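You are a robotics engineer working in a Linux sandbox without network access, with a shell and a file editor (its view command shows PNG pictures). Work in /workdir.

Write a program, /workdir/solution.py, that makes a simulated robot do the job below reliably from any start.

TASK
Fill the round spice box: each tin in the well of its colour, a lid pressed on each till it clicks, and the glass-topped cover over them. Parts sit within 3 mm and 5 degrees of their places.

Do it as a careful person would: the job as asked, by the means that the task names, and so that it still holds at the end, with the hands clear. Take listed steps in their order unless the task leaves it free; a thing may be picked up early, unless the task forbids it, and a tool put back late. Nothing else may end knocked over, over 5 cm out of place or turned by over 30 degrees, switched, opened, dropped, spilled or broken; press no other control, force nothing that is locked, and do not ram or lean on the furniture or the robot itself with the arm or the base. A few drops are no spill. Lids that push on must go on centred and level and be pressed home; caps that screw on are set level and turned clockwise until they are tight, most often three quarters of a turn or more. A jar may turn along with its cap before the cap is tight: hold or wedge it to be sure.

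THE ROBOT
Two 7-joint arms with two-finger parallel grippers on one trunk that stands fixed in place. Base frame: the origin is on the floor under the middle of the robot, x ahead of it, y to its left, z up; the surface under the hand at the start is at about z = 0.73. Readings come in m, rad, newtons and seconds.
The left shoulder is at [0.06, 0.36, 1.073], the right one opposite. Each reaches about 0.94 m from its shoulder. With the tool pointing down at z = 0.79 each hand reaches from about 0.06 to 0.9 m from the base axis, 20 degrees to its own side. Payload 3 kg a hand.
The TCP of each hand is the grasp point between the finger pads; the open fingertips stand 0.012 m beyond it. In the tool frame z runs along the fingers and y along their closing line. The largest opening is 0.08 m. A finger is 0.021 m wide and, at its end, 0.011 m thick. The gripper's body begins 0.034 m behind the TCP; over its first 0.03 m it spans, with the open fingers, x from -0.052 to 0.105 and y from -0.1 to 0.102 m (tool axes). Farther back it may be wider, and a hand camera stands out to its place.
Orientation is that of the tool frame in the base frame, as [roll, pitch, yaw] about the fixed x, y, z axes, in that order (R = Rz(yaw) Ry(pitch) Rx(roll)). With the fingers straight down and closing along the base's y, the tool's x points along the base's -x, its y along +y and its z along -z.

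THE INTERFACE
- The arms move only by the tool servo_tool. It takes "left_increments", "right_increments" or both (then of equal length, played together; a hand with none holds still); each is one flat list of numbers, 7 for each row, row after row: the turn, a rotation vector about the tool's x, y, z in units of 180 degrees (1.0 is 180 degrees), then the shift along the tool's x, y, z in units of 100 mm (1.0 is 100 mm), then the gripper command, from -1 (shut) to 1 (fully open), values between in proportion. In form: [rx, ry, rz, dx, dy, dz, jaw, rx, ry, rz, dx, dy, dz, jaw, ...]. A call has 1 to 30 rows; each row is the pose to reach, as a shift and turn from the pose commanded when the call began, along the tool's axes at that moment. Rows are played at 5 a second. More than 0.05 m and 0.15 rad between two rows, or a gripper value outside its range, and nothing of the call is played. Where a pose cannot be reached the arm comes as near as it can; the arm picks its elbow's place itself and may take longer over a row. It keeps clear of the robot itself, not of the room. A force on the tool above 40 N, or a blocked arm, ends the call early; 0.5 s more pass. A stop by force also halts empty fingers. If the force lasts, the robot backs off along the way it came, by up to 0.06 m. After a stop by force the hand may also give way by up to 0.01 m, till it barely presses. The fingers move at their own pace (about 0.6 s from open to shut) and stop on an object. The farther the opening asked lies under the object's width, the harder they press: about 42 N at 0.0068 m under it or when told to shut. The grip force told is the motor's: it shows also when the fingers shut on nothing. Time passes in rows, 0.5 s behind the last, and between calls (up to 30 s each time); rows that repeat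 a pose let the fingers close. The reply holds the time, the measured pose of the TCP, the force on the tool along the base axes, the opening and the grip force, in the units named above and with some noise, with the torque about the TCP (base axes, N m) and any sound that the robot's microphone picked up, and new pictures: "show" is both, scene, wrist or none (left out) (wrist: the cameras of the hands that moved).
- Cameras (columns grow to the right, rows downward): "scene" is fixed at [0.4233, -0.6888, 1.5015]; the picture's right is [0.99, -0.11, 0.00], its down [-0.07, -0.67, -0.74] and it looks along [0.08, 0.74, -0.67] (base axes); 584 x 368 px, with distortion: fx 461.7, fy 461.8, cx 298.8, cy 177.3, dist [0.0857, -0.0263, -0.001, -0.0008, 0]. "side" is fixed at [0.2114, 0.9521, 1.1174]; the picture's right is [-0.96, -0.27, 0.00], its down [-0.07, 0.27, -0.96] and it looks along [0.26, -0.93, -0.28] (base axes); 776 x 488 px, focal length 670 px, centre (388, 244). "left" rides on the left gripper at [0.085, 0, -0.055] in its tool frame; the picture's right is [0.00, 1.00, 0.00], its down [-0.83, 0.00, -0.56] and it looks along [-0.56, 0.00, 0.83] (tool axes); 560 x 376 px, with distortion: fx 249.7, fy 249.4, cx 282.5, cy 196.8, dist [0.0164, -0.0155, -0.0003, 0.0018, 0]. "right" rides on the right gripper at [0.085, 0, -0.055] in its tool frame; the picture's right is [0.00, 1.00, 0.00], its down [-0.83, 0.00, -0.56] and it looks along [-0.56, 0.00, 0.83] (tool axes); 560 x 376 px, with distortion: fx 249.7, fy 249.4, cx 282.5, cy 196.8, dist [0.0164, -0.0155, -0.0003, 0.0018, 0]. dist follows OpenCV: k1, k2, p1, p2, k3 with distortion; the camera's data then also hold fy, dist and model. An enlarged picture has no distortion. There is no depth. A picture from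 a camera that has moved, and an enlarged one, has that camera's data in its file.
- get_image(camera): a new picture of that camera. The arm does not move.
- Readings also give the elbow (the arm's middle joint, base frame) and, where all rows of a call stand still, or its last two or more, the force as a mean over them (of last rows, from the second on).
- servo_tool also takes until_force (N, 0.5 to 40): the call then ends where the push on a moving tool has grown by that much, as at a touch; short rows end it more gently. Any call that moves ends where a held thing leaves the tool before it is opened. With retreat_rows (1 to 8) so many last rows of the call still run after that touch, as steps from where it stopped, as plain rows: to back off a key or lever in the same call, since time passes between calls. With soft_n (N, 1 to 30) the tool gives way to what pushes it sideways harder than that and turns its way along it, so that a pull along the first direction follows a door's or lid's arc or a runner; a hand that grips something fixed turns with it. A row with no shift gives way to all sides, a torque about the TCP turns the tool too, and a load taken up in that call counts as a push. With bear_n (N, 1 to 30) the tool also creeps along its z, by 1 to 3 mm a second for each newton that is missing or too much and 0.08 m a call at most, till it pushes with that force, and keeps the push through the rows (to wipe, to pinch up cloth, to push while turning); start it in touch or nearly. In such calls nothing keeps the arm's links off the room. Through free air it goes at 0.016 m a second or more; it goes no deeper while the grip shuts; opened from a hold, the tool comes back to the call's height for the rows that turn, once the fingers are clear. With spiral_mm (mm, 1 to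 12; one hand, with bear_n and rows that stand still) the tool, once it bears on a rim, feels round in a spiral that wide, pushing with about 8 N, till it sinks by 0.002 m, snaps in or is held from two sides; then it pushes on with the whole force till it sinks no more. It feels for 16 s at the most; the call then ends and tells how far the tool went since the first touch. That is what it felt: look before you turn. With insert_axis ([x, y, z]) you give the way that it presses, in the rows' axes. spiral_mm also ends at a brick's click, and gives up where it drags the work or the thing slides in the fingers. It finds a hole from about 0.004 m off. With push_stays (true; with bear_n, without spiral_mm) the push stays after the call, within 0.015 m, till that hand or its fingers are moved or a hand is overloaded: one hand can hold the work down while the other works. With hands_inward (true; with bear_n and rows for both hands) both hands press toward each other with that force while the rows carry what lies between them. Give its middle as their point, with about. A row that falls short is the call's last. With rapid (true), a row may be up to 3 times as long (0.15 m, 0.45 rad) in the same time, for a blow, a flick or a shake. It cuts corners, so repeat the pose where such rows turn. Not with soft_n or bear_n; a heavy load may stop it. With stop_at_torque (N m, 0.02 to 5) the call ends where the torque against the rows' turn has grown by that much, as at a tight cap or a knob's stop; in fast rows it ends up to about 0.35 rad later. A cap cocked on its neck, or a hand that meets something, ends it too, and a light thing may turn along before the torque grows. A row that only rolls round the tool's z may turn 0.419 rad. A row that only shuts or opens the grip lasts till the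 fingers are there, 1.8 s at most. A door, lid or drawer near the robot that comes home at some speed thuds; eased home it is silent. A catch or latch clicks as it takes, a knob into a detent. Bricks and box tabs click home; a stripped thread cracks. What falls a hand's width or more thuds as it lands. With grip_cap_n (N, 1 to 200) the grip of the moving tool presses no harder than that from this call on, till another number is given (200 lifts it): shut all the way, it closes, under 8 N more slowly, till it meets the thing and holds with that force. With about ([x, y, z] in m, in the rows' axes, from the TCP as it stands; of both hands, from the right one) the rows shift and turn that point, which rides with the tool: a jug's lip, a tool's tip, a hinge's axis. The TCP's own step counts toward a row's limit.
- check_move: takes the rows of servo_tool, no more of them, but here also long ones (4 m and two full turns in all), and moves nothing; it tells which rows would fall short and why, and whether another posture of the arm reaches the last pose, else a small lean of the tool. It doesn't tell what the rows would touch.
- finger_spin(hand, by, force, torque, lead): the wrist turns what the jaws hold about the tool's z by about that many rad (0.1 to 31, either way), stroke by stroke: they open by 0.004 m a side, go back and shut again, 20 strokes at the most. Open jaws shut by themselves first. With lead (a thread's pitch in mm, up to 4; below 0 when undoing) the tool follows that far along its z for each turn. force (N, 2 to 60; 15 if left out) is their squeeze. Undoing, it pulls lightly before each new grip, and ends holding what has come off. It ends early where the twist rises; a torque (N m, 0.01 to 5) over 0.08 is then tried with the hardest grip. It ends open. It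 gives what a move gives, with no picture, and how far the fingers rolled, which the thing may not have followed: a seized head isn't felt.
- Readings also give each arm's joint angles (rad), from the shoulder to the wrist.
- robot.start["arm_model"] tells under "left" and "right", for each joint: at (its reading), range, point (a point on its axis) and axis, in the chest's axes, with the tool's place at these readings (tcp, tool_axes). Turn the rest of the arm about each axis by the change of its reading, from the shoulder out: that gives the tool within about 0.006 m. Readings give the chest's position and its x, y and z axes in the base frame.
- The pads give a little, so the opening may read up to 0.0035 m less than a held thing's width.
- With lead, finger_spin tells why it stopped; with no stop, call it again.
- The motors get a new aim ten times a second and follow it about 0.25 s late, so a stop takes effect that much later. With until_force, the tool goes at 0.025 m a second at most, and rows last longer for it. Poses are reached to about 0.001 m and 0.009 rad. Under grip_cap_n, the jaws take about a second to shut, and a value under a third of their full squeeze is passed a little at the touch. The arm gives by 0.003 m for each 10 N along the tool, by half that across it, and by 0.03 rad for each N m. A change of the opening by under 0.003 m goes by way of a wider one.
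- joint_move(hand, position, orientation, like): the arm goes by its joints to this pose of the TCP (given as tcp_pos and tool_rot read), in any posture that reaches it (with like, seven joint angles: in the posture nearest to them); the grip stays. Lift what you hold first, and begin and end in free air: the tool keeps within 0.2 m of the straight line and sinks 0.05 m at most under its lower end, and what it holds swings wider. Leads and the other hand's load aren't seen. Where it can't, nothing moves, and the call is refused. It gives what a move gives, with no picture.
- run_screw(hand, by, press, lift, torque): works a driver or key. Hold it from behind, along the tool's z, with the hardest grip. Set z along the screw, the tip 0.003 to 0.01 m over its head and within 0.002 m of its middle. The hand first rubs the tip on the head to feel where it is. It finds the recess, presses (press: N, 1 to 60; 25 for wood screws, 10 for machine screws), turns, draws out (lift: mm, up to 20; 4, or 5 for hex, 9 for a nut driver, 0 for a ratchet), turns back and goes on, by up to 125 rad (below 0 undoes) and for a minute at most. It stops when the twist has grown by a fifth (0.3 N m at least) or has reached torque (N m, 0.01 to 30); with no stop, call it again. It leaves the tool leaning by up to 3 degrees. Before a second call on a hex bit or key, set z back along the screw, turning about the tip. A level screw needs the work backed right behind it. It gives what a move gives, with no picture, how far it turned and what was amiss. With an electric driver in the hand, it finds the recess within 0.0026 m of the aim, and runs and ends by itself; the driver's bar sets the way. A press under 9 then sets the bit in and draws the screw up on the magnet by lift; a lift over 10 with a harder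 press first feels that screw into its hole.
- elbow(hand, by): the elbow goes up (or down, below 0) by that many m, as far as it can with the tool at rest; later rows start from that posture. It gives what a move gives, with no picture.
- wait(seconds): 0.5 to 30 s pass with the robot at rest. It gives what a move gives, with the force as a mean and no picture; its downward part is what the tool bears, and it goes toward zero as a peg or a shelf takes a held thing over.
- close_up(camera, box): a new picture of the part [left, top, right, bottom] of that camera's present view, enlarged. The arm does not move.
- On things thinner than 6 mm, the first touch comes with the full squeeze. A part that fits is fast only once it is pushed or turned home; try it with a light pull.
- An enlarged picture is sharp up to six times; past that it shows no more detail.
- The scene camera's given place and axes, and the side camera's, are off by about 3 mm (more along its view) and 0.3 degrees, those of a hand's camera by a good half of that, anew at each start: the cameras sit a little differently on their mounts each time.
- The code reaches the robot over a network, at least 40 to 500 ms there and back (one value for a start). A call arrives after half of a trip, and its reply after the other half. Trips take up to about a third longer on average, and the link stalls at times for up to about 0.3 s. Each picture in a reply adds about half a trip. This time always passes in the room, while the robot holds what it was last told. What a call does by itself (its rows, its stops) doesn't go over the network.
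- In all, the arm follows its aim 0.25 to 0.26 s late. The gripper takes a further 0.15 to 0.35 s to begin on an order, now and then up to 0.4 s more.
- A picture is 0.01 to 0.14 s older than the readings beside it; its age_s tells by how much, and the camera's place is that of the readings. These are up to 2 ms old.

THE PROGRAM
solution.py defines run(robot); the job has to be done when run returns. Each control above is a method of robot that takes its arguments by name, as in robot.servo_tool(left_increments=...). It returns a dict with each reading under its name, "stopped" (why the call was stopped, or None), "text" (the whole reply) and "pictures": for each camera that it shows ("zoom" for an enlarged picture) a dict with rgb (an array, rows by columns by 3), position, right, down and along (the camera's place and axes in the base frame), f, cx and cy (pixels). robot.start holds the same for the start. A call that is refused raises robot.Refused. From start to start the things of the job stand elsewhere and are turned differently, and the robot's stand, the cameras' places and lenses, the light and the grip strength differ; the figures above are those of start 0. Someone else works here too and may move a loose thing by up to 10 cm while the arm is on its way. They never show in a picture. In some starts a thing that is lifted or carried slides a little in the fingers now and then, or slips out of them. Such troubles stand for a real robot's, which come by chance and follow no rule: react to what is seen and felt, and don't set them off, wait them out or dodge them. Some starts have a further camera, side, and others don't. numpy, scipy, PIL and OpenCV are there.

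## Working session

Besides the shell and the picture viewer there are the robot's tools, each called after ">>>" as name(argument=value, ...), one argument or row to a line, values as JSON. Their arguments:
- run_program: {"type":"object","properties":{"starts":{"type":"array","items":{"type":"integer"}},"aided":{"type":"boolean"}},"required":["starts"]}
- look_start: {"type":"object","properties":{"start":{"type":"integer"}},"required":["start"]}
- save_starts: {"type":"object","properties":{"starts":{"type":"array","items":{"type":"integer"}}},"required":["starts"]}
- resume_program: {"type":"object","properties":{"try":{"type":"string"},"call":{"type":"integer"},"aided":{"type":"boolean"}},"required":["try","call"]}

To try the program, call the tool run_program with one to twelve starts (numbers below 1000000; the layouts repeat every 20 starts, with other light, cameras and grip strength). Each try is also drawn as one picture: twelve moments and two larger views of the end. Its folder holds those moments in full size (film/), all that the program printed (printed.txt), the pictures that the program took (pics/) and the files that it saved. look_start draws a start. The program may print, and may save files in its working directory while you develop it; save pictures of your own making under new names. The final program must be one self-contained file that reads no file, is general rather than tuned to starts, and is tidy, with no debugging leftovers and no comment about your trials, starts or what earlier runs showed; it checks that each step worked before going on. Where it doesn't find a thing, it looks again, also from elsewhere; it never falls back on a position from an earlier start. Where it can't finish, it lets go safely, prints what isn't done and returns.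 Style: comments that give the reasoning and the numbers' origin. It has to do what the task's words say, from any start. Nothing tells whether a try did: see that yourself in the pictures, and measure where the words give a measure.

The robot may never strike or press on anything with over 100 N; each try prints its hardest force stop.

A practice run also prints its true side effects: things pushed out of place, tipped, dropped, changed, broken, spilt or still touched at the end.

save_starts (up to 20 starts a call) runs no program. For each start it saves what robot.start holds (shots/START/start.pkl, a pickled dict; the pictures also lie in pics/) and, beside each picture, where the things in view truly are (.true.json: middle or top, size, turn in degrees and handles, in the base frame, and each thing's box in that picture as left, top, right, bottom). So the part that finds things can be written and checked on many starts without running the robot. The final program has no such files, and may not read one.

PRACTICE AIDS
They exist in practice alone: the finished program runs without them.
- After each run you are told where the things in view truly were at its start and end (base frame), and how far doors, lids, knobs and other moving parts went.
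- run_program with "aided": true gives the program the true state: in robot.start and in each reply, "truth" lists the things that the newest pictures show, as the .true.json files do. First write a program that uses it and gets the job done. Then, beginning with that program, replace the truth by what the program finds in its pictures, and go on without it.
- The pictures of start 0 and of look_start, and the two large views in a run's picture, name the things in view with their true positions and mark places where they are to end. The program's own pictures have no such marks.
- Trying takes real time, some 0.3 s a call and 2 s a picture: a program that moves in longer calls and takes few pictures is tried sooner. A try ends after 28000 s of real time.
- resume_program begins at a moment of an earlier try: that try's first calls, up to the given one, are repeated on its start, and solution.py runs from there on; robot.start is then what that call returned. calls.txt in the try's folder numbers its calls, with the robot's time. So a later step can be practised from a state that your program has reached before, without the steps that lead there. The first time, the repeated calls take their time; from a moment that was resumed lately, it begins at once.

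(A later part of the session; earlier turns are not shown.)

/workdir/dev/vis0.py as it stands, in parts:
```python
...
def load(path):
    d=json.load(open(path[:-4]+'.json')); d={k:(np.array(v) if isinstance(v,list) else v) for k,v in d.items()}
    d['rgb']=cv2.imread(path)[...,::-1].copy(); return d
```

>>> run_program(
  starts=[24,25,29,30,31,32],
  aided=true,
)

```text
start 24: the program ran to its end; ended at 500 s after 244 calls; force stops 0; side effects: none; picture: runs/031_start24/film.png
truly, at the start (base frame, m): round spice block middle [0.405, -0.029, 0.745], turned -92.0 degrees; green cardamom tin middle [0.513, 0.132, 0.752], turned -9.0 degrees; red cloves tin middle [0.569, 0.228, 0.752], turned -108.0 degrees; yellow ginger tin middle [0.277, 0.222, 0.752], turned -153.0 degrees; blue cinnamon tin middle [0.652, 0.252, 0.752], turned -140.0 degrees; white pepper tin middle [0.373, 0.143, 0.752], turned 51.0 degrees; purple fennel tin middle [0.37, 0.231, 0.752], turned -74.0 degrees; black nutmeg tin middle [0.448, 0.233, 0.752], turned -71.0 degrees; glass-topped cover middle [0.392, -0.271, 0.768], turned -89.0 degrees; window lid middle [0.601, 0.139, 0.736], turned 88.0 degrees; window lid middle [0.565, 0.06, 0.736], turned 76.0 degrees; window lid middle [0.575, -0.021, 0.736], turned 96.0 degrees; window lid middle [0.573, -0.104, 0.736], turned 83.0 degrees; window lid middle [0.59, -0.18, 0.736], turned 83.0 degrees; window lid middle [0.578, -0.261, 0.736], turned 71.0 degrees; window lid middle [0.581, -0.37, 0.736], turned 151.0 degrees
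truly, at the end (base frame, m): round spice block middle [0.405, -0.029, 0.745], turned -92.0 degrees; green cardamom tin middle [0.404, -0.029, 0.764], turned -62.0 degrees; red cloves tin middle [0.403, -0.097, 0.764], turned -108.0 degrees; yellow ginger tin middle [0.462, -0.065, 0.764], turned -123.0 degrees; blue cinnamon tin middle [0.464, 0.003, 0.764], turned -137.0 degrees; white pepper tin middle [0.407, 0.039, 0.764], turned 51.0 degrees; purple fennel tin middle [0.347, 0.007, 0.764], turned -73.0 degrees; black nutmeg tin middle [0.345, -0.061, 0.764], turned 71.0 degrees; glass-topped cover middle [0.392, -0.271, 0.768], turned -89.0 degrees; window lid middle [0.601, 0.139, 0.736], turned 88.0 degrees; window lid middle [0.565, 0.06, 0.736], turned 75.0 degrees; window lid middle [0.575, -0.021, 0.736], turned 96.0 degrees; window lid middle [0.573, -0.104, 0.736], turned 83.0 degrees; window lid middle [0.59, -0.18, 0.736], turned 83.0 degrees; window lid middle [0.578, -0.261, 0.736], turned 71.0 degrees; window lid middle [0.581, -0.37, 0.736], turned 151.0 degrees
troubles 0 calls 245 pictures 59 real 377s cpu 40s

start 25: the program ran to its end; ended at 653 s after 267 calls; force stops 0; side effects: none; picture: runs/031_start25/film.png
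truly, at the start (base frame, m): round spice block middle [0.502, 0.04, 0.745], turned -87.0 degrees; green cardamom tin middle [0.502, 0.197, 0.752], turned -109.0 degrees; red cloves tin middle [0.811, 0.252, 0.752], turned 10.0 degrees; yellow ginger tin middle [0.424, 0.309, 0.752], turned 114.0 degrees; blue cinnamon tin middle [0.602, 0.199, 0.752], turned -88.0 degrees; white pepper tin middle [0.422, 0.231, 0.752], turned 146.0 degrees; purple fennel tin middle [0.514, 0.284, 0.752], turned -96.0 degrees; black nutmeg tin middle [0.662, 0.295, 0.752], turned -62.0 degrees; glass-topped cover middle [0.479, -0.216, 0.768], turned 172.0 degrees; window lid middle [0.682, 0.192, 0.736], turned 96.0 degrees; window lid middle [0.661, 0.109, 0.736], turned 82.0 degrees; window lid middle [0.658, 0.034, 0.736], turned 95.0 degrees; window lid middle [0.673, -0.062, 0.736], turned 91.0 degrees; window lid middle [0.662, -0.146, 0.736], turned -125.0 degrees; window lid middle [0.824, -0.261, 0.736], turned 172.0 degrees; window lid middle [0.664, -0.293, 0.736], turned 120.0 degrees
truly, at the end (base frame, m): round spice block middle [0.502, 0.04, 0.745], turned -87.0 degrees; green cardamom tin middle [0.502, 0.041, 0.764], turned -109.0 degrees; red cloves tin middle [0.505, -0.027, 0.764], turned -9.0 degrees; yellow ginger tin middle [0.563, 0.01, 0.764], turned 114.0 degrees; blue cinnamon tin middle [0.559, 0.078, 0.764], turned -89.0 degrees; white pepper tin middle [0.498, 0.109, 0.764], turned 137.0 degrees; purple fennel tin middle [0.441, 0.072, 0.764], turned -132.0 degrees; black nutmeg tin middle [0.445, 0.004, 0.764], turned -62.0 degrees; glass-topped cover middle [0.479, -0.216, 0.768], turned 172.0 degrees; window lid middle [0.682, 0.192,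 0.736], turned 96.0 degrees; window lid middle [0.661, 0.109, 0.736], turned 82.0 degrees; window lid middle [0.658, 0.034, 0.736], turned 95.0 degrees; window lid middle [0.673, -0.062, 0.736], turned 91.0 degrees; window lid middle [0.662, -0.146, 0.736], turned -125.0 degrees; window lid middle [0.824, -0.261, 0.736], turned 172.0 degrees; window lid middle [0.664, -0.293, 0.736], turned 120.0 degrees
troubles 1 calls 268 pictures 69 real 452s cpu 53s

start 29: the program ran to its end; ended at 545 s after 270 calls; force stops 0; side effects: none; picture: runs/031_start29/film.png
truly, at the start (base frame, m): round spice block middle [0.51, 0.08, 0.745], turned -90.0 degrees; green cardamom tin middle [0.442, 0.254, 0.752], turned -95.0 degrees; red cloves tin middle [0.663, 0.329, 0.752], turned -107.0 degrees; yellow ginger tin middle [0.415, 0.319, 0.752], turned -91.0 degrees; blue cinnamon tin middle [0.613, 0.257, 0.752], turned -3.0 degrees; white pepper tin middle [0.682, 0.248, 0.752], turned -85.0 degrees; purple fennel tin middle [0.5, 0.322, 0.752], turned -103.0 degrees; black nutmeg tin middle [0.587, 0.328, 0.752], turned -63.0 degrees; glass-topped cover middle [0.524, -0.175, 0.768], turned -86.0 degrees; window lid middle [0.793, 0.325, 0.736], turned -18.0 degrees; window lid middle [0.667, 0.173, 0.736], turned 87.0 degrees; window lid middle [0.684, 0.103, 0.736], turned 88.0 degrees; window lid middle [0.673, 0.018, 0.736], turned 82.0 degrees; window lid middle [0.688, -0.066, 0.736], turned 87.0 degrees; window lid middle [0.696, -0.14, 0.736], turned 97.0 degrees; window lid middle [0.706, -0.251, 0.736], turned -160.0 degrees
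truly, at the end (base frame, m): round spice block middle [0.51, 0.08, 0.745], turned -90.0 degrees; green cardamom tin middle [0.51, 0.08, 0.764], turned 130.0 degrees; red cloves tin middle [0.51, 0.012, 0.764], turned -106.0 degrees; yellow ginger tin middle [0.568, 0.046, 0.764], turned -121.0 degrees; blue cinnamon tin middle [0.57, 0.114, 0.764], turned -3.0 degrees; white pepper tin middle [0.51, 0.149, 0.764], turned -85.0 degrees; purple fennel tin middle [0.451, 0.115, 0.764], turned -101.0 degrees; black nutmeg tin middle [0.451, 0.046, 0.764], turned -172.0 degrees; glass-topped cover middle [0.524, -0.175, 0.768], turned -86.0 degrees; window lid middle [0.793, 0.325, 0.736], turned -18.0 degrees; window lid middle [0.667, 0.173, 0.736], turned 87.0 degrees; window lid middle [0.684, 0.103, 0.736], turned 88.0 degrees; window lid middle [0.673, 0.018, 0.736], turned 82.0 degrees; window lid middle [0.688, -0.066, 0.736], turned 87.0 degrees; window lid middle [0.696, -0.14, 0.736], turned 97.0 degrees; window lid middle [0.706, -0.251, 0.736], turned -160.0 degrees
Looking again: a tin couldn't be stood down
troubles 1 calls 271 pictures 69 real 435s cpu 54s

start 30: the program ran to its end; ended at 596 s after 296 calls; force stops 0; side effects: none; picture: runs/031_start30/film.png
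truly, at the start (base frame, m): round spice block middle [0.42, -0.026, 0.745], turned -90.0 degrees; green cardamom tin middle [0.388, 0.139, 0.752], turned -116.0 degrees; red cloves tin middle [0.575, 0.217, 0.752], turned -91.0 degrees; yellow ginger tin middle [0.322, 0.247, 0.752], turned -92.0 degrees; blue cinnamon tin middle [0.503, 0.134, 0.752], turned 57.0 degrees; white pepper tin middle [0.308, 0.157, 0.752], turned 122.0 degrees; purple fennel tin middle [0.408, 0.214, 0.752], turned 10.0 degrees; black nutmeg tin middle [0.501, 0.225, 0.752], turned -76.0 degrees; glass-topped cover middle [0.414, -0.28, 0.768], turned -90.0 degrees; window lid middle [0.685, 0.219, 0.736], turned -147.0 degrees; window lid middle [0.582, 0.081, 0.736], turned 87.0 degrees; window lid middle [0.581, 0.007, 0.736], turned 82.0 degrees; window lid middle [0.69, -0.345, 0.736], turned 124.0 degrees; window lid middle [0.578, -0.21, 0.736], turned 105.0 degrees; window lid middle [0.574, -0.313, 0.736], turned -133.0 degrees; window lid middle [0.578, -0.081, 0.736], turned 16.0 degrees
truly, at the end (base frame, m): round spice block middle [0.42, -0.027, 0.745], turned -90.0 degrees; green cardamom tin middle [0.419, -0.026, 0.764], turned 106.0 degrees; red cloves tin middle [0.42, -0.094, 0.764], turned -91.0 degrees; yellow ginger tin middle [0.479, -0.061, 0.764], turned -94.0 degrees; blue cinnamon tin middle [0.478, 0.008, 0.764], turned 57.0 degrees; white pepper tin middle [0.42, 0.043, 0.767], turned 122.0 degrees; purple fennel tin middle [0.361, 0.006, 0.764], turned 126.0 degrees; black nutmeg tin middle [0.362, -0.06, 0.764], turned -76.0 degrees; glass-topped cover middle [0.414, -0.28, 0.768], turned -90.0 degrees; window lid middle [0.685, 0.219, 0.736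], turned -147.0 degrees; window lid middle [0.582, 0.081, 0.736], turned 87.0 degrees; window lid middle [0.581, 0.007, 0.736], turned 82.0 degrees; window lid middle [0.69, -0.345, 0.736], turned 124.0 degrees; window lid middle [0.578, -0.21, 0.736], turned 105.0 degrees; window lid middle [0.574, -0.313, 0.736], turned -133.0 degrees; window lid middle [0.578, -0.081, 0.736], turned 16.0 degrees
Looking again: the tin slipped out of the left hand
Looking again: a tin couldn't be stood down
troubles 2 calls 297 pictures 79 real 474s cpu 75s

start 31: the program ran to its end; ended at 636 s after 356 calls; force stops 0; side effects: none; picture: runs/031_start31/film.png
truly, at the start (base frame, m): round spice block middle [0.447, 0.092, 0.745], turned -98.0 degrees; green cardamom tin middle [0.464, 0.286, 0.752], turned -158.0 degrees; red cloves tin middle [0.619, 0.328, 0.752], turned -108.0 degrees; yellow ginger tin middle [0.357, 0.359, 0.752], turned -92.0 degrees; blue cinnamon tin middle [0.56, 0.252, 0.752], turned -94.0 degrees; white pepper tin middle [0.386, 0.265, 0.752], turned 119.0 degrees; purple fennel tin middle [0.649, 0.252, 0.752], turned -21.0 degrees; black nutmeg tin middle [0.543, 0.334, 0.752], turned 155.0 degrees; glass-topped cover middle [0.473, -0.158, 0.768], turned -93.0 degrees; window lid middle [0.73, 0.342, 0.736], turned 95.0 degrees; window lid middle [0.612, 0.178, 0.736], turned 87.0 degrees; window lid middle [0.633, 0.098, 0.736], turned -123.0 degrees; window lid middle [0.626, 0.015, 0.736], turned 98.0 degrees; window lid middle [0.635, -0.076, 0.736], turned 109.0 degrees; window lid middle [0.642, -0.151, 0.736], turned 92.0 degrees; window lid middle [0.726, -0.254, 0.736], turned 96.0 degrees
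truly, at the end (base frame, m): round spice block middle [0.447, 0.091, 0.745], turned -97.0 degrees; green cardamom tin middle [0.447, 0.09, 0.764], turned -157.0 degrees; red cloves tin middle [0.438, 0.023, 0.764], turned -77.0 degrees; yellow ginger tin middle [0.501, 0.049, 0.764], turned -126.0 degrees; blue cinnamon tin middle [0.509, 0.116, 0.764], turned -94.0 degrees; white pepper tin middle [0.456, 0.158, 0.764], turned 80.0 degrees; purple fennel tin middle [0.392, 0.131, 0.764], turned 160.0 degrees; black nutmeg tin middle [0.384, 0.064, 0.764], turned 149.0 degrees; glass-topped cover middle [0.473, -0.158, 0.768], turned -93.0 degrees; window lid middle [0.73, 0.342, 0.736], turned 95.0 degrees; window lid middle [0.605, 0.17, 0.736], turned 87.0 degrees; window lid middle [0.633, 0.098, 0.736], turned -123.0 degrees; window lid middle [0.626, 0.015, 0.736], turned 98.0 degrees; window lid middle [0.635, -0.076, 0.736], turned 109.0 degrees; window lid middle [0.642, -0.151, 0.736], turned 92.0 degrees; window lid middle [0.726, -0.254, 0.736], turned 96.0 degrees
Looking again: the hand touched something beside a tin
Looking again: the hand touched something beside a tin
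Looking again: the hand touched something beside a tin
Looking again: the hand touched something beside a tin
troubles 5 calls 357 pictures 112 real 532s cpu 100s

start 32: the program ran to its end; ended at 456 s after 305 calls; force stops 0; side effects: none; picture: runs/031_start32/film.png
truly, at the start (base frame, m): round spice block middle [0.574, 0.063, 0.745], turned -87.0 degrees; green cardamom tin middle [0.554, 0.228, 0.752], turned 143.0 degrees; red cloves tin middle [0.877, 0.283, 0.752], turned -159.0 degrees; yellow ginger tin middle [0.437, 0.354, 0.752], turned -68.0 degrees; blue cinnamon tin middle [0.638, 0.248, 0.752], turned -161.0 degrees; white pepper tin middle [0.482, 0.23, 0.752], turned -86.0 degrees; purple fennel tin middle [0.546, 0.337, 0.752], turned 138.0 degrees; black nutmeg tin middle [0.713, 0.372, 0.752], turned 138.0 degrees; glass-topped cover middle [0.563, -0.173, 0.768], turned 0.0 degrees; window lid middle [0.779, 0.284, 0.736], turned 29.0 degrees; window lid middle [0.737, 0.16, 0.736], turned 79.0 degrees; window lid middle [0.73, 0.088, 0.736], turned 90.0 degrees; window lid middle [0.739, -0.032, 0.736], turned 102.0 degrees; window lid middle [0.729, -0.133, 0.736], turned 137.0 degrees; window lid middle [0.847, -0.263, 0.736], turned 113.0 degrees; window lid middle [0.724, -0.229, 0.736], turned 77.0 degrees
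truly, at the end (base frame, m): round spice block middle [0.574, 0.063, 0.745], turned -87.0 degrees; green cardamom tin middle [0.574, 0.063, 0.764], turned 142.0 degrees; red cloves tin middle [0.577, -0.004, 0.764], turned -158.0 degrees; yellow ginger tin middle [0.633, 0.032, 0.764], turned -89.0 degrees; blue cinnamon tin middle [0.631, 0.099, 0.764], turned -160.0 degrees; white pepper tin middle [0.571, 0.131, 0.764], turned -16.0 degrees; purple fennel tin middle [0.513, 0.095, 0.764], turned 103.0 degrees; black nutmeg tin middle [0.516, 0.027, 0.764], turned 138.0 degrees; glass-topped cover middle [0.563, -0.173, 0.768], turned 0.0 degrees; window lid middle [0.779, 0.284, 0.736], turned 29.0 degrees; window lid middle [0.737, 0.16, 0.736], turned 79.0 degrees; window lid middle [0.73, 0.088, 0.736], turned 90.0 degrees; window lid middle [0.739, -0.032, 0.736], turned 102.0 degrees; window lid middle [0.729, -0.133, 0.736], turned 137.0 degrees; window lid middle [0.847, -0.263, 0.736], turned 113.0 degrees; window lid middle [0.724, -0.229, 0.736], turned 77.0 degrees
troubles 0 calls 306 pictures 59 real 385s cpu 44s
```

```bash
cd /workdir; for s in 30; do echo == $s; grep -vE "block fits|shade|card|edges|cover 1|lid 7" runs/031_start$s/notes.txt | cut -c1-170 | sed -n '1,200p'; done
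```

```text
== 30
32 #18 mount right [0.51 -0.30 -2.59] 730.33 0.03
50 #25 mount left [-0.80 -1.92 -2.41] 728.60 0.01
81 #46 block 0.84 [420.50 -26.50 533.59] turn [1.73 5.41 5.35 6.15 5.03 5.13] tins [0.15 0.08 0.06 0.09 0.22 0.15 0.12] lids [0.03 0.02 0.02 -0.01 -0.01 -0.01 -0.02]
81 #46 tin 7 [0.79, 0.72, 0.71, 0.69, 0.68, 0.67, 0.61, 0.47, 0.43]
81 #47 grip tin purple [0.409 0.216] left [-90.00 31.51] 4.83 0.16
81 #48 grip tin purple [0.409 0.216] left [-90.00 31.51] 4.83 0.16
95 #50 seen [-0.13 -3.13]
103 #53 gripped [-0.91 -0.03 -1.44] 44.40
120 #60 TOPPLED purple [372.36 208.48] 15.28
130 #66 unwound left [-0.47 -0.61 -0.02 2.77 -0.02 0.99 -0.47]
130 #67 grip tin green [0.388 0.140] right [50.00 31.51] 1.58 0
130 #68 grip tin green [0.388 0.140] left [45.00 31.51] 1.44 0
134 #70 seen [1.68 -0.55]
143 #73 gripped [0.10 0.12 -1.00] 44.50
163 #81 TOPPLED green [555.05 -123.80] -118.93
163 #81 SURVEY
171 #84 unwound left [-0.48 -0.61 -0.02 2.77 -0.01 0.99 -0.48]
206 #106 block 0.84 [419.50 -26.50 533.59] turn [1.71 5.45 5.40 6.25 5.03 5.08] tins [0.16 0.13 0.06 0.16 0.22 0.14 0.16] lids [-0.02 -0.04 -0.04 0.07 -0.08 -0.04 -0.01]
206 #106 tin 7 [0.78, 0.72, 0.68, 0.65, 0.64, 0.46, 0.44, 0.44, 0.43]
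206 #106 strange [(0.8, [381.0, 207.0]), (0.29, [546.0, -120.0])]
206 #106 fallen 0.73 [381.45 213.50] 15.00
206 #106 fallen 0.58 [546.45 -133.50] -120.00
226 #108 grip tin blue [0.504 0.134] left [0.000 0.000] 14.08 0
230 #110 seen [0.30 -0.79]
237 #113 gripped [0.69 0.30 -5.11] 44.30
241 #116 load [0.26 -0.25 -0.44] -0.04 1.00
241 #116 block [0.85 -0.57 -0.83]
244 #118   miss [-0.58 0.22] 
246 #119   miss [0.54 -0.58] 
252 #120   press True False [-0.22 0.15 0.11]
254 #123 left at [-0.03 -0.26]
254 #124 grip tin yellow [0.322 0.248] left [-25.00 -11.46] 14.27 0.69
258 #126 seen [0.54 -1.33]
265 #129 gripped [-0.47 -0.27 -3.47] 44.30
270 #132 load [0.02 -0.18 4.41] -1.45 0.98
270 #132 block [-0.26 0.16 0.30]
274 #134   miss [0.41 0.32] 
276 #135   miss [-0.39 0.92] 
281 #136   press True False [-0.15 -0.31 0.37]
284 #139 left at [0.22 -0.40]
284 #140 grip tin red [0.576 0.218] left [0.000 0.000] 29.00 0
288 #142 seen [0.17 -1.19]
295 #145 gripped [-0.37 0.42 -6.00] 44.70
301 #148 load [0.31 -0.23 -0.59] -0.03 1.00
301 #148 block [0.38 0.44 0.30]
304 #150   miss [-0.03 0.62] 
306 #151   miss [-0.83 -1.08] 
312 #152   press True False [-0.17 0.02 0.31]
315 #155 left at [-0.10 -0.32]
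315 #156 grip tin black [0.502 0.225] left [0.000 0.000] 38.00 0
319 #158 seen [-0.48 -0.61]
326 #161 gripped [0.28 0.48 -5.61] 44.70
331 #164 load [0.50 -0.24 -0.53] -0.06 0.98
331 #164 block [0.36 0.21 0.57]
334 #166   miss [-0.34 0.38] 
336 #167   miss [-0.64 -0.86] 
341 #168   press True False [0.54 0.36 -0.02]
344 #171 left at [0.60 0.37]
344 #172 grip tin white [0.307 0.156] left [0.00 -2.86] 24.92 0.68
348 #174 seen [1.39 -0.33]
354 #177 gripped [-0.55 1.78 -4.44] 44.50
358 #180 load [0.56 -0.24 -0.25] 0.09 1.00
358 #180 block [-0.10 -1.01 0.15]
362 #182   miss [-0.06 0.63] 
364 #183   miss [0.04 0.63] 
369 #184   press True False [0.46 -0.53 0.24]
372 #187 left at [0.53 -0.63]
372 #188 grip tin green [0.403 0.219] left [15.00 -45.84] 49.55 0
375 #190 fallen 0.85 [380.98 212.07] 15.00
375 #190 seen [-0.48 -1.43]
382 #193 gripped [-12.82 0.05 -0.19] 44.10
384 #194 TROUBLE the tin slipped out of the left hand
421 #218 block 0.67 [420.00 -26.50 534.07] turn [2.71 5.09 5.05 5.77 4.73 5.03] tins [0.18 0.64 0.60 0.14 0.64 0.59 0.46] lids [0.00 0.32 0.20 -0.02 0.22 0.34 0.19]
421 #218 tin 2 [0.6, 0.46, 0.43, 0.41]
421 #218 strange [(0.34, [545.0, -121.0])]
421 #218 fallen 0.61 [547.36 -133.00] -120.00
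421 #219 grip tin purple [0.420 0.236] left [0.000 0.000] 50.00 0
438 #221 seen [0.21 -1.62]
444 #224 gripped [-0.02 -0.32 -5.30] 44.80
451 #228 load [0.27 -0.20 -0.35] -0.22 1.00
451 #228 block [1.03 -0.23 0.12]
455 #230   miss [-0.02 -0.72] 
457 #231   miss [-0.12 0.38] 
462 #232   press True False [0.08 -0.17 0.34]
465 #235 left at [0.35 -0.52]
469 #237 grip tin green [0.536 -0.152] right [60.00 11.46] 4.02 0
473 #239 fallen 0.74 [544.98 -135.38] -117.00
473 #239 seen [-1.37 -2.93]
481 #242 gripped [10.27 0.18 6.06] 44.50
482 #244 stand down [412.43 131.81] [80.21 -57.30] False
499 #247   stood False 3.06
501 #248 TROUBLE a tin couldn't be stood down
502 #251 stand down [383.09 116.89] [80.21 -57.30] False
516 #254   stood True 2.99
526 #258 unwound right [-0.46 -0.61 -0.03 2.77 -0.02 0.99 -0.47]
556 #279 block 0.68 [420.50 -26.50 534.19] turn [3.12 5.18 5.36 5.42 4.67 4.87] tins [0.17 0.74 0.66 0.58 0.67 0.64 0.55] lids [0.04 0.26 0.20 0.21 0.19 0.27 0.13]
556 #279 tin 1 [0.74, 0.53, 0.51]
556 #280 grip tin green [0.386 0.125] left [-10.00 0.00] 8.33 0
569 #282 seen [-0.41 -0.99]
576 #285 gripped [0.32 -0.56 -5.20] 44.30
582 #289 load [0.43 -0.26 -0.62] -0.23 0.98
582 #289 block [0.12 -0.38 0.47]
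585 #291   miss [-0.35 -0.06] 
587 #292   miss [-0.35 0.04] 
592 #293   press True False [-0.15 0.06 0.08]
595 #296 left at [-0.57 -0.01]
```

```bash
cd /workdir && for s in 25 29 31; do echo == $s; grep -E "TROUBLE|grip|stand|stood|TOPP|fallen|seen|HEARD|SURVEY" runs/031_start$s/notes.txt | cut -c1-150 ; done
```

```text
== 25
98 #47 grip tin blue [0.602 0.200] left [-90.00 31.51] 6.42 0
98 #48 grip tin blue [0.602 0.200] left [-90.00 31.51] 6.42 0
112 #50 seen [0.09 1.19]
122 #53 gripped [-0.78 -0.31 -0.29] 44.40
144 #61 TOPPLED blue [594.60 156.36] 49.37
144 #62 grip tin white [0.424 0.231] left [60.00 31.51] 13.22 0
144 #63 grip tin white [0.424 0.231] left [60.00 31.51] 13.22 0
158 #67 seen [-2.67 -0.16]
168 #70 gripped [-1.57 -0.48 -0.63] 44.80
171 #71 TROUBLE in hook the tin slipped out of the left hand
230 #98 fallen 0.69 [603.57 161.00] 50.00
230 #98 SURVEY
305 #124 fallen 0.71 [602.17 161.00] 50.00
324 #126 grip tin green [0.503 0.197] left [0.000 0.000] 10.51 0
328 #128 seen [-0.66 0.87]
336 #131 gripped [-0.24 0.38 -5.75] 44.40
357 #142 grip tin yellow [0.426 0.309] left [0.000 0.000] 15.52 0.04
366 #145 seen [-2.55 0.66]
374 #148 gripped [-0.45 0.86 -4.25] 44.80
397 #159 grip tin red [0.812 0.252] left [-85.00 25.78] 10.12 0
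404 #161 seen [-0.08 1.78]
414 #164 gripped [-0.66 -0.99 -1.29] 44.80
416 #166 stand down [785.00 275.77] [-85.00 25.78] False
426 #169   stood True 0.03
429 #172 grip tin red [0.785 0.277] left [-70.00 0.00] 8.79 0
444 #176 seen [-0.11 -0.73]
452 #179 gripped [-0.59 -0.27 -4.35] 44.80
476 #190 grip tin black [0.663 0.294] left [0.000 0.000] 31.18 0
482 #192 seen [-1.61 1.30]
490 #195 gripped [-0.50 0.01 -4.55] 44.40
512 #206 grip tin purple [0.516 0.285] left [0.000 0.000] 36.53 0
517 #208 seen [-1.90 -0.21]
525 #211 gripped [0.59 0.08 -5.45] 44.60
546 #222 grip tin white [0.420 0.216] left [0.000 0.000] 24.12 0
550 #224 seen [-1.72 0.71]
557 #227 gripped [-0.18 0.53 -5.05] 44.40
578 #238 grip tin blue [0.616 0.178] left [-130.00 31.51] 15.45 0
586 #240 fallen 0.77 [604.55 163.38] 47.00
586 #240 seen [3.24 1.62]
596 #243 gripped [12.32 -0.10 1.40] 44.70
598 #245 stand down [598.41 193.35] [80.21 -57.30] False
615 #249   stood True 2.19
618 #252 grip tin blue [0.596 0.187] left [0.000 0.000] 25.91 0
624 #254 seen [-0.71 -0.53]
632 #257 gripped [0.39 0.29 -4.45] 44.90
== 29
84 #47 grip tin green [0.443 0.254] left [60.00 31.51] 9.31 0
84 #48 grip tin green [0.443 0.254] left [60.00 31.51] 9.31 0
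97 #50 seen [-0.75 -0.82]
105 #53 gripped [-0.52 -0.17 -0.48] 44.60
123 #60 TOPPLED green [459.10 278.26] -73.30
123 #61 grip tin black [0.589 0.327] left [-75.00 31.51] 8.13 0
123 #62 grip tin black [0.589 0.327] left [-75.00 31.51] 8.13 0
135 #66 seen [-1.03 0.66]
144 #69 gripped [-0.54 0.36 -1.40] 44.30
165 #76 TOPPLED black [570.19 343.03] 79.69
165 #76 SURVEY
202 #100 fallen 0.70 [461.07 269.55] -75.00
202 #100 fallen 0.71 [572.36 351.64] 80.00
221 #102 grip tin blue [0.613 0.257] left [0.000 0.000] 18.25 0
225 #104 seen [-0.46 -0.10]
232 #107 gripped [-0.31 -0.19 -6.08] 44.60
249 #118 grip tin yellow [0.415 0.318] left [-5.00 0.00] 8.03 0.23
253 #120 seen [0.05 -0.43]
260 #123 gripped [-1.04 -0.84 -4.68] 44.90
279 #134 grip tin red [0.664 0.329] left [-10.00 0.00] 9.69 0
283 #136 seen [-1.37 -0.40]
289 #139 gripped [0.39 -0.48 -4.58] 44.30
308 #150 grip tin purple [0.501 0.323] left [15.00 0.00] 9.86 0
312 #152 seen [-0.41 -1.27]
319 #155 gripped [0.53 -0.04 -5.08] 44.10
338 #166 grip tin white [0.684 0.248] left [0.000 0.000] 17.58 0
342 #168 seen [-0.83 -0.27]
349 #171 gripped [0.33 0.02 -4.98] 44.60
367 #182 grip tin green [0.467 0.248] left [-75.00 -34.38] 13.08 0
371 #184 fallen 0.79 [460.60 269.07] -72.00
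371 #184 seen [0.63 -0.15]
378 #187 gripped [-12.87 1.00 1.13] 44.70
380 #189 stand down [469.01 263.37] [-40.11 37.24] False
387 #192   stood False 45.31
389 #193 TROUBLE a tin couldn't be stood down
389 #196 stand down [467.31 247.52] [-80.21 37.24] False
399 #199   stood True -0.46
441 #224 fallen 0.69 [572.05 351.24] 80.00
457 #226 grip tin green [0.467 0.252] left [0.000 0.000] 17.00 0
460 #228 seen [-1.00 -0.88]
467 #231 gripped [0.01 0.53 -4.28] 44.70
486 #242 grip tin black [0.576 0.373] left [-100.00 31.51] 50.00 0
490 #244 fallen 0.77 [571.57 351.71] 80.00
490 #244 seen [-0.48 0.48]
499 #247 gripped [12.37 0.42 2.41] 44.30
501 #249 stand down [583.35 355.00] [0.00 -57.30] False
513 #252   stood True 0.45
516 #255 grip tin black [0.576 0.355] left [0.000 0.000] 50.00 0
519 #257 seen [-0.24 -0.63]
526 #260 gripped [0.66 -0.64 -5.38] 44.50
== 31
73 #47 grip tin purple [0.652 0.251] left [70.00 31.51] 3.75 0
73 #48 grip tin purple [0.652 0.251] left [70.00 31.51] 3.75 0
85 #50 seen [-2.24 -0.18]
93 #53 gripped [-0.84 -0.16 -1.83] 44.70
113 #61 TOPPLED purple [643.51 223.21] -105.90
113 #62 grip tin black [0.545 0.333] left [-45.00 31.51] 9.24 0
113 #63 grip tin black [0.545 0.333] left [-45.00 31.51] 9.24 0
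117 #65 seen [-1.66 0.64]
124 #68 gripped [-1.36 0.69 -2.10] 0.00
124 #68 TROUBLE in hook the fingers didn't close on a tin
157 #93 fallen 0.62 [646.26 214.50] -105.00
157 #93 SURVEY
198 #115 fallen 0.62 [647.57 213.50] -105.00
198 #116 grip tin green [0.465 0.285] left [0.000 0.000] 23.01 0
214 #118 seen [-0.44 -0.01]
220 #121 gripped [0.24 0.29 -5.60] 44.50
239 #133 grip tin blue [0.561 0.251] left [0.000 0.000] 27.14 0
242 #135 seen [-0.57 1.01]
248 #138 gripped [-0.33 0.01 -4.40] 44.20
264 #149 grip tin yellow [0.359 0.359] left [0.00 -8.59] 20.63 0.66
267 #151 seen [-0.44 -0.43]
273 #154 gripped [1.00 -0.24 -3.69] 44.70
290 #165 grip tin red [0.621 0.327] left [0.000 0.000] 27.00 0
294 #167 seen [-1.35 0.53]
300 #170 gripped [0.44 0.02 -5.40] 44.70
317 #181 grip tin black [0.518 0.357] left [0.000 0.000] 50.00 0
320 #183 seen [-0.91 0.80]
326 #186 gripped [-0.48 -0.41 -4.70] 44.30
344 #197 grip tin white [0.387 0.264] left [0.000 0.000] 28.54 0.49
347 #199 seen [-0.15 0.20]
352 #202 gripped [0.13 -0.71 -3.80] 44.50
368 #213 grip tin purple [0.642 0.192] left [75.00 31.51] 0.11 0.17
373 #215 fallen 0.75 [644.24 213.98] -105.00
373 #215 seen [-3.33 0.48]
380 #217 TROUBLE the hand touched something beside a tin
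413 #241 fallen 0.63 [647.67 213.50] -105.00
430 #244 grip tin purple [0.642 0.192] left [75.00 11.46] 0.60 0
433 #246 fallen 0.71 [645.29 213.98] -102.00
433 #246 seen [-1.26 0.21]
438 #248 TROUBLE the hand touched something beside a tin
466 #270 fallen 0.61 [646.26 213.50] -105.00
480 #272 grip tin purple [0.641 0.192] left [-105.00 -34.38] 1.65 0
484 #274 fallen 0.74 [645.79 214.93] -105.00
484 #274 seen [-0.48 1.43]
489 #276 TROUBLE the hand touched something beside a tin
518 #298 fallen 0.64 [647.17 213.50] -105.00
532 #300 grip tin purple [0.641 0.192] left [-105.00 -45.84] -0.85 0
536 #302 fallen 0.80 [644.79 215.88] -105.00
536 #302 seen [-2.38 2.38]
541 #304 TROUBLE the hand touched something beside a tin
569 #326 fallen 0.62 [646.17 213.50] -105.00
583 #328 grip tin purple [0.640 0.192] left [75.00 31.51] 2.84 0.17
587 #330 fallen 0.73 [644.74 213.02] -105.00
587 #330 seen [-1.43 -0.48]
595 #333 gripped [13.12 0.85 2.53] 44.60
597 #335 stand down [596.96 244.22] [80.21 -57.30] False
607 #338   stood True 2.44
609 #341 grip tin purple [0.596 0.235] left [0.000 0.000] 15.00 0
614 #343 seen [0.46 -0.28]
620 #346 gripped [0.27 0.83 -5.01] 44.50
```

```bash
cd /workdir && python3 - <<'E'
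import pickle,numpy as np
np.set_printoptions(precision=4,suppress=True,linewidth=200)
L=pickle.load(open('runs/031_start30/log.pkl','rb'))
last=None
for i,(n,kw,r) in enumerate(L):
    for t in r.get('truth') or []:
        if isinstance(t,dict) and 'white' in str(t.get('name')):
            v=str({k:t[k] for k in t if k not in('box','name','boxes')})[:200]
            if v!=last: print(i,n,v); last=v
for d,a,b in (('031_start30',244,256),('031_start29',189,201)):
    L=pickle.load(open(f'runs/{d}/log.pkl','rb'))
    for i,(n,kw,r) in enumerate(L[a:b],a):
        h='left' if any('left' in k for k in kw) else 'right'
        if n=='servo_tool': print(i,h,{k:v for k,v in kw.items() if 'incr' not in k},np.array(r[h+'_tcp_pos']),np.degrees(r[h+'_tool_rot']).round(),r[h+'_contact_force'],np.round(r[h+'_joint angles'],2),r['stopped'],[l for l in r['text'].split('\n') if 'reach' in l or 'gave' in l or 'way' in l])
        else: print(i,n,r['text'][:100])
E
```

```text
0 start {'centre': [0.308, 0.157, 0.752], 'size': [0.046, 0.046, 0.044], 'yaw': 122.0, 'tilt': 0, 'foot_top_z': [0.73, 0.774]}
177 servo_tool {'centre': [0.308, 0.155, 0.752], 'size': [0.046, 0.046, 0.044], 'yaw': 121.0, 'tilt': 0, 'foot_top_z': [0.73, 0.774]}
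178 servo_tool {'centre': [0.307, 0.156, 0.823], 'size': [0.046, 0.046, 0.044], 'yaw': 122.0, 'tilt': 0, 'foot_top_z': [0.801, 0.845]}
179 servo_tool {'centre': [0.42, 0.043, 0.822], 'size': [0.046, 0.046, 0.044], 'yaw': 122.0, 'tilt': 0, 'foot_top_z': [0.8, 0.845]}
181 servo_tool {'centre': [0.419, 0.041, 0.822], 'size': [0.046, 0.046, 0.044], 'yaw': 122.0, 'tilt': 0, 'foot_top_z': [0.8, 0.844]}
182 servo_tool {'centre': [0.419, 0.041, 0.81], 'size': [0.046, 0.046, 0.044], 'yaw': 122.0, 'tilt': 0, 'foot_top_z': [0.788, 0.832]}
183 servo_tool {'centre': [0.419, 0.041, 0.786], 'size': [0.046, 0.046, 0.044], 'yaw': 122.0, 'tilt': 0, 'foot_top_z': [0.764, 0.809]}
184 servo_tool {'centre': [0.42, 0.041, 0.764], 'size': [0.046, 0.046, 0.044], 'yaw': 121.0, 'tilt': 0, 'foot_top_z': [0.742, 0.786]}
293 servo_tool {'centre': [0.42, 0.041, 0.764], 'size': [0.046, 0.046, 0.044], 'yaw': 122.0, 'tilt': 0, 'foot_top_z': [0.742, 0.786]}
294 servo_tool {'centre': [0.42, 0.043, 0.766], 'size': [0.046, 0.046, 0.044], 'yaw': 123.0, 'tilt': 6, 'foot_top_z': [0.741, 0.791]}
295 servo_tool {'centre': [0.42, 0.043, 0.767], 'size': [0.046, 0.046, 0.044], 'yaw': 122.0, 'tilt': 8, 'foot_top_z': [0.741, 0.793]}
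244 check_move every row is in reach
245 right {} [0.4115 0.1306 0.8444] [ 180.  -57. -100.] [0.4, -0.5, 0.4] [ 1.14  1.24 -0.17  0.74 -0.2   2.1  -0.41] None []
246 right {'until_force': 4} [0.4128 0.1305 0.791 ] [-180.  -57. -100.] [0.0, -0.3, -1.0] [ 1.12  1.42 -0.17  0.55 -0.19  2.12 -0.4 ] None []
247 right {'until_force': 4, 'soft_n': 1} [0.4116 0.1296 0.7774] [-180.  -57. -100.] [-0.3, -0.1, -0.3] [ 1.12  1.48 -0.17  0.47 -0.18  2.13 -0.41] None ['right hand out of reach, approached as far as the arm can: row 12 (row 12: the arm is stretched; short by 0.001 m and 0.0 rad)']
248 right {} [0.4109 0.1316 0.8465] [ 180.  -57. -100.] [-0.7, 0.1, -0.6] [ 1.14  1.24 -0.17  0.72 -0.2   2.11 -0.41] None []
249 right {} [0.4119 0.131  0.8496] [ 180.  -57. -100.] [-0.8, -0.3, -0.9] [ 1.14  1.24 -0.17  0.73 -0.2   2.11 -0.41] None []
250 check_move right hand would fall short: row 2 (row 2: the arm is stretched; short by 0.012 m and 0.0 rad; no cl
251 check_move every row is in reach
252 right {} [0.3839 0.1166 0.8434] [ 180.  -57. -100.] [0.4, 0.4, -1.1] [ 1.17  1.06 -0.14  1.06 -0.19  1.97 -0.35] None []
253 right {'until_force': 4} [0.384  0.1165 0.7899] [ 180.  -57. -100.] [-0.1, 0.8, -1.0] [ 1.16  1.17 -0.13  1.   -0.19  1.92 -0.33] None []
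254 right {'until_force': 4, 'soft_n': 1} [0.3848 0.1169 0.7773] [ 180.  -57. -100.] [0.3, -1.1, 0.4] [ 1.16  1.21 -0.13  0.97 -0.19  1.92 -0.33] stopped in row 13 (right hand): the force on the tool changed by as much as was asked; the commanded pose now lies on the row's line, as far along as the tool got []
255 right {} [0.3848 0.1169 0.7772] [-180.  -57. -100.] [0.0, 0.7, 0.3] [ 1.16  1.21 -0.13  0.97 -0.19  1.92 -0.33] None []
189 check_move every row is in reach
190 left {} [0.4685 0.2633 0.8424] [-180.   37.  140.] [-0.3, 0.2, -0.3] [-1.14  0.74  1.24  2.88  0.41 -0.55 -1.28] None []
191 left {'until_force': 4} [0.4686 0.2637 0.8215] [-180.   37.  140.] [0.0, 0.2, -1.8] [-0.96  0.67  0.98  2.87  0.07 -0.58 -0.99] None ['left hand out of reach, approached as far as the arm can: row 6 (row 6: joint 6 at its end (1 is at the shoulder); short by 0.006 m and 0.0 rad)']
192 left {'until_force': 4, 'soft_n': 1} [0.4696 0.2634 0.8178] [-180.   37.  140.] [-0.5, -0.4, -0.5] [-0.96  0.68  0.97  2.86  0.07 -0.57 -1.  ] None ['left hand out of reach, approached as far as the arm can: row 4 (row 4: joint 6 at its end (1 is at the shoulder); short by 0.0 m and 0.0 rad)']
193 left {} [0.4695 0.2637 0.8858] [180.  37. 140.] [0.6, -0.5, -0.3] [-1.34  0.46  1.37  2.94 -0.01 -0.38 -0.79] None []
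194 check_move left hand would fall short: row 2, 3 (row 2: joint 6 at its end (1 is at the shoulder); short by 0.0
195 check_move left hand would fall short: row 2, 3 (row 2: joint 6 at its end (1 is at the shoulder); short by 0.0
196 check_move every row is in reach
197 left {} [0.4658 0.2478 0.842 ] [180.  37. 100.] [-0.7, 0.2, -0.3] [-1.36  0.76  1.19  2.74 -0.39  0.13 -1.28] None []
198 left {'until_force': 4} [0.4673 0.2472 0.787 ] [180.  37. 100.] [-0.7, -0.3, -0.1] [-1.15  0.84  0.96  2.68 -0.42  0.03 -1.33] None []
199 left {'until_force': 4, 'soft_n': 1} [0.4673 0.2475 0.7719] [180.  37. 100.] [0.2, -0.1, -0.4] [-1.1   0.86  0.9   2.66 -0.43  0.   -1.34] stopped in row 14 (left hand): the force on the tool changed by as much as was asked; the commanded pose now lies on the row's line, as far along as the tool got []
200 left {} [0.4672 0.2474 0.7719] [180.  37. 100.] [0.0, -0.1, -0.2] [-1.1   0.86  0.9   2.66 -0.43  0.   -1.34] None []
```

View /workdir/runs/031_start30/film.png

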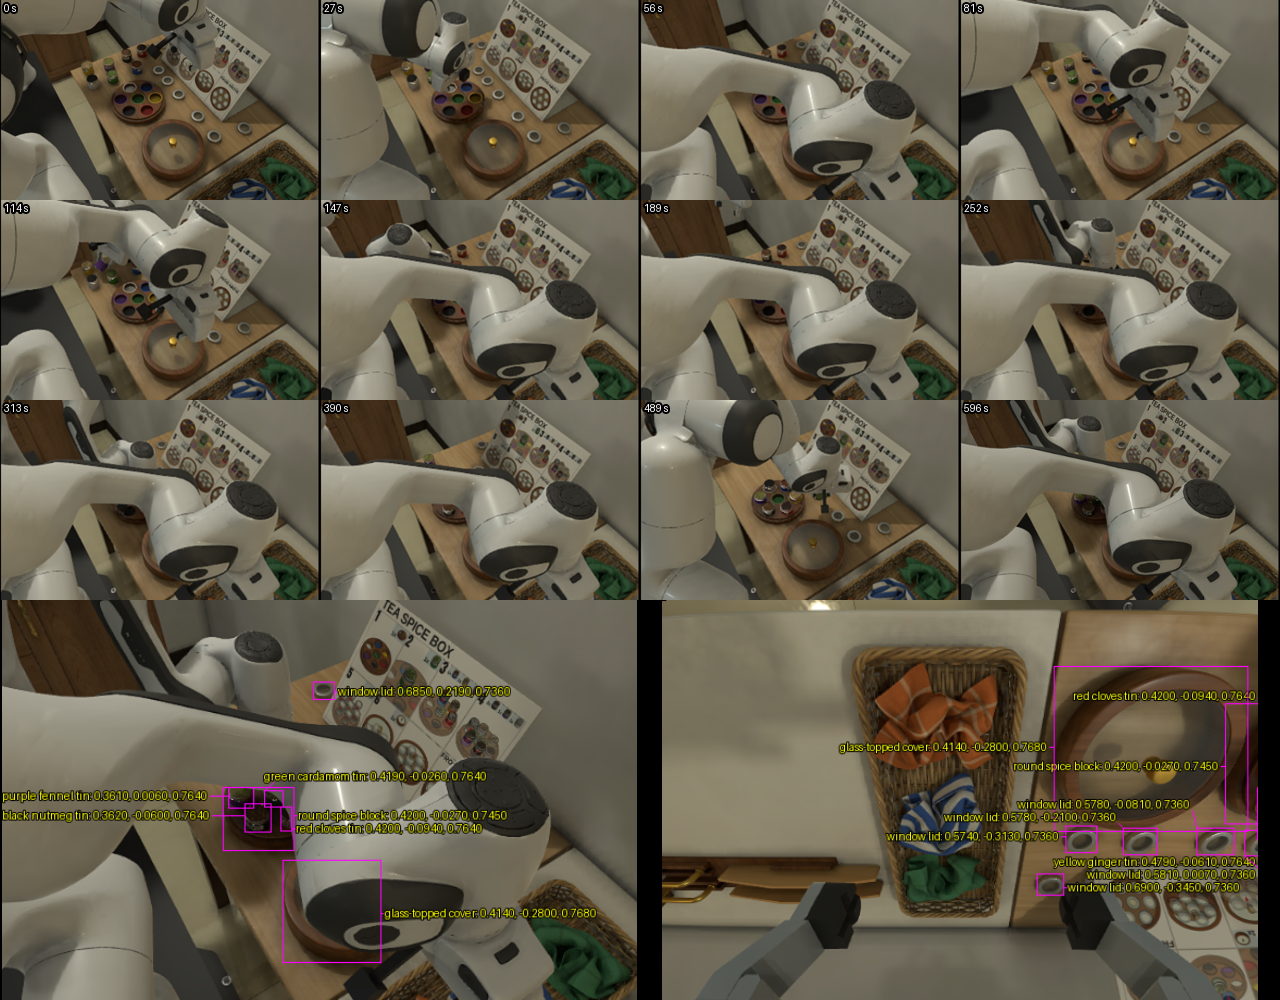

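```bash
cd /workdir && python3 - <<'E'
import pickle,numpy as np,cv2
np.set_printoptions(precision=4,suppress=True,linewidth=200)
L=pickle.load(open('runs/031_start30/log.pkl','rb'))
for i,(n,kw,r) in enumerate(L[285:297],285):
    h='left'
    if n=='servo_tool': print(i,{k:v for k,v in kw.items() if 'incr' not in k},np.array(r[h+'_tcp_pos']),np.degrees(r[h+'_tool_rot']).round(),r[h+'_contact_force'],r[h+'_gripper_width'],r['stopped'])
    else:
        print(i,n)
        for k,p in r['pictures'].items(): cv2.imwrite(f'/tmp/p{i}.png',cv2.imdecode(p['rgb'],1)[...,::-1])
    if i in(292,293,294,295): print('   ',[(t['name'][:5],t['centre'],t['tilt']) for t in r['truth'] if 'tin' in t['name']])
a=[cv2.imread(f'/tmp/p{i}.png') for i in (289,296)]
h=max(x.shape[0] for x in a); cv2.imwrite('/tmp/m.png',np.hstack([cv2.copyMakeBorder(x,0,h-x.shape[0],0,0,0) for x in a]))
E
```

```text
285 {} [0.3859 0.1245 0.7672] [-180.    0.  170.] [0.2, 0.1, -0.5] 0.0443 None
286 {} [0.3864 0.1242 0.8388] [-180.    0.  170.] [-0.1, 0.4, -1.4] 0.0443 None
287 {} [0.3864 0.1243 0.8384] [-180.    0.  170.] [0.5, -0.5, 0.0] 0.0443 None
288 {} [ 0.4218 -0.0282  0.8351] [-180.    0.  170.] [0.6, 0.2, -0.4] 0.0443 None
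289 close_up
290 {} [ 0.4206 -0.0272  0.8334] [-180.    0.  170.] [0.8, -0.7, -0.8] 0.0443 None
291 {'until_force': 5} [ 0.421  -0.0265  0.8214] [-180.    0.  170.] [0.8, -0.1, 0.2] 0.0443 None
292 {'until_force': 5} [ 0.421  -0.0266  0.8023] [-180.    0.  170.] [-0.1, 0.4, -1.0] 0.0443 None
    [('green', [0.42, -0.027, 0.787], 0), ('red c', [0.42, -0.095, 0.764], 0), ('yello', [0.479, -0.061, 0.764], 0), ('blue ', [0.478, 0.008, 0.764], 0), ('white', [0.42, 0.041, 0.764], 0), ('purpl', [0.361, 0.007, 0.764], 0), ('black', [0.362, -0.06, 0.764], 0)]
293 {'until_force': 10, 'soft_n': 1} [ 0.4205 -0.0265  0.7792] [-180.    0.  170.] [-0.6, 0.5, 1.3] 0.0443 stopped in row 25 (left hand): the force on the tool changed by as much as was asked; the commanded pose now lies on the row's line, as far along as the tool got
    [('green', [0.419, -0.026, 0.764], 0), ('red c', [0.42, -0.095, 0.764], 0), ('yello', [0.479, -0.061, 0.764], 0), ('blue ', [0.478, 0.008, 0.764], 0), ('white', [0.42, 0.041, 0.764], 0), ('purpl', [0.361, 0.007, 0.764], 0), ('black', [0.362, -0.06, 0.764], 0)]
294 {} [ 0.4204 -0.0265  0.78  ] [-180.    0.  170.] [-0.8, 0.9, 2.5] 0.0528 None
    [('green', [0.419, -0.026, 0.764], 0), ('red c', [0.42, -0.096, 0.766], 5), ('yello', [0.479, -0.061, 0.764], 0), ('blue ', [0.478, 0.008, 0.764], 0), ('white', [0.42, 0.043, 0.766], 6), ('purpl', [0.361, 0.006, 0.764], 0), ('black', [0.362, -0.06, 0.764], 0)]
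295 {} [ 0.4197 -0.0255  0.8281] [-180.    0.  170.] [0.4, -0.2, -0.5] 0.0534 None
    [('green', [0.419, -0.026, 0.764], 0), ('red c', [0.42, -0.094, 0.764], 0), ('yello', [0.479, -0.061, 0.764], 0), ('blue ', [0.478, 0.008, 0.764], 0), ('white', [0.42, 0.043, 0.767], 8), ('purpl', [0.361, 0.006, 0.764], 0), ('black', [0.362, -0.06, 0.764], 0)]
296 close_up
```

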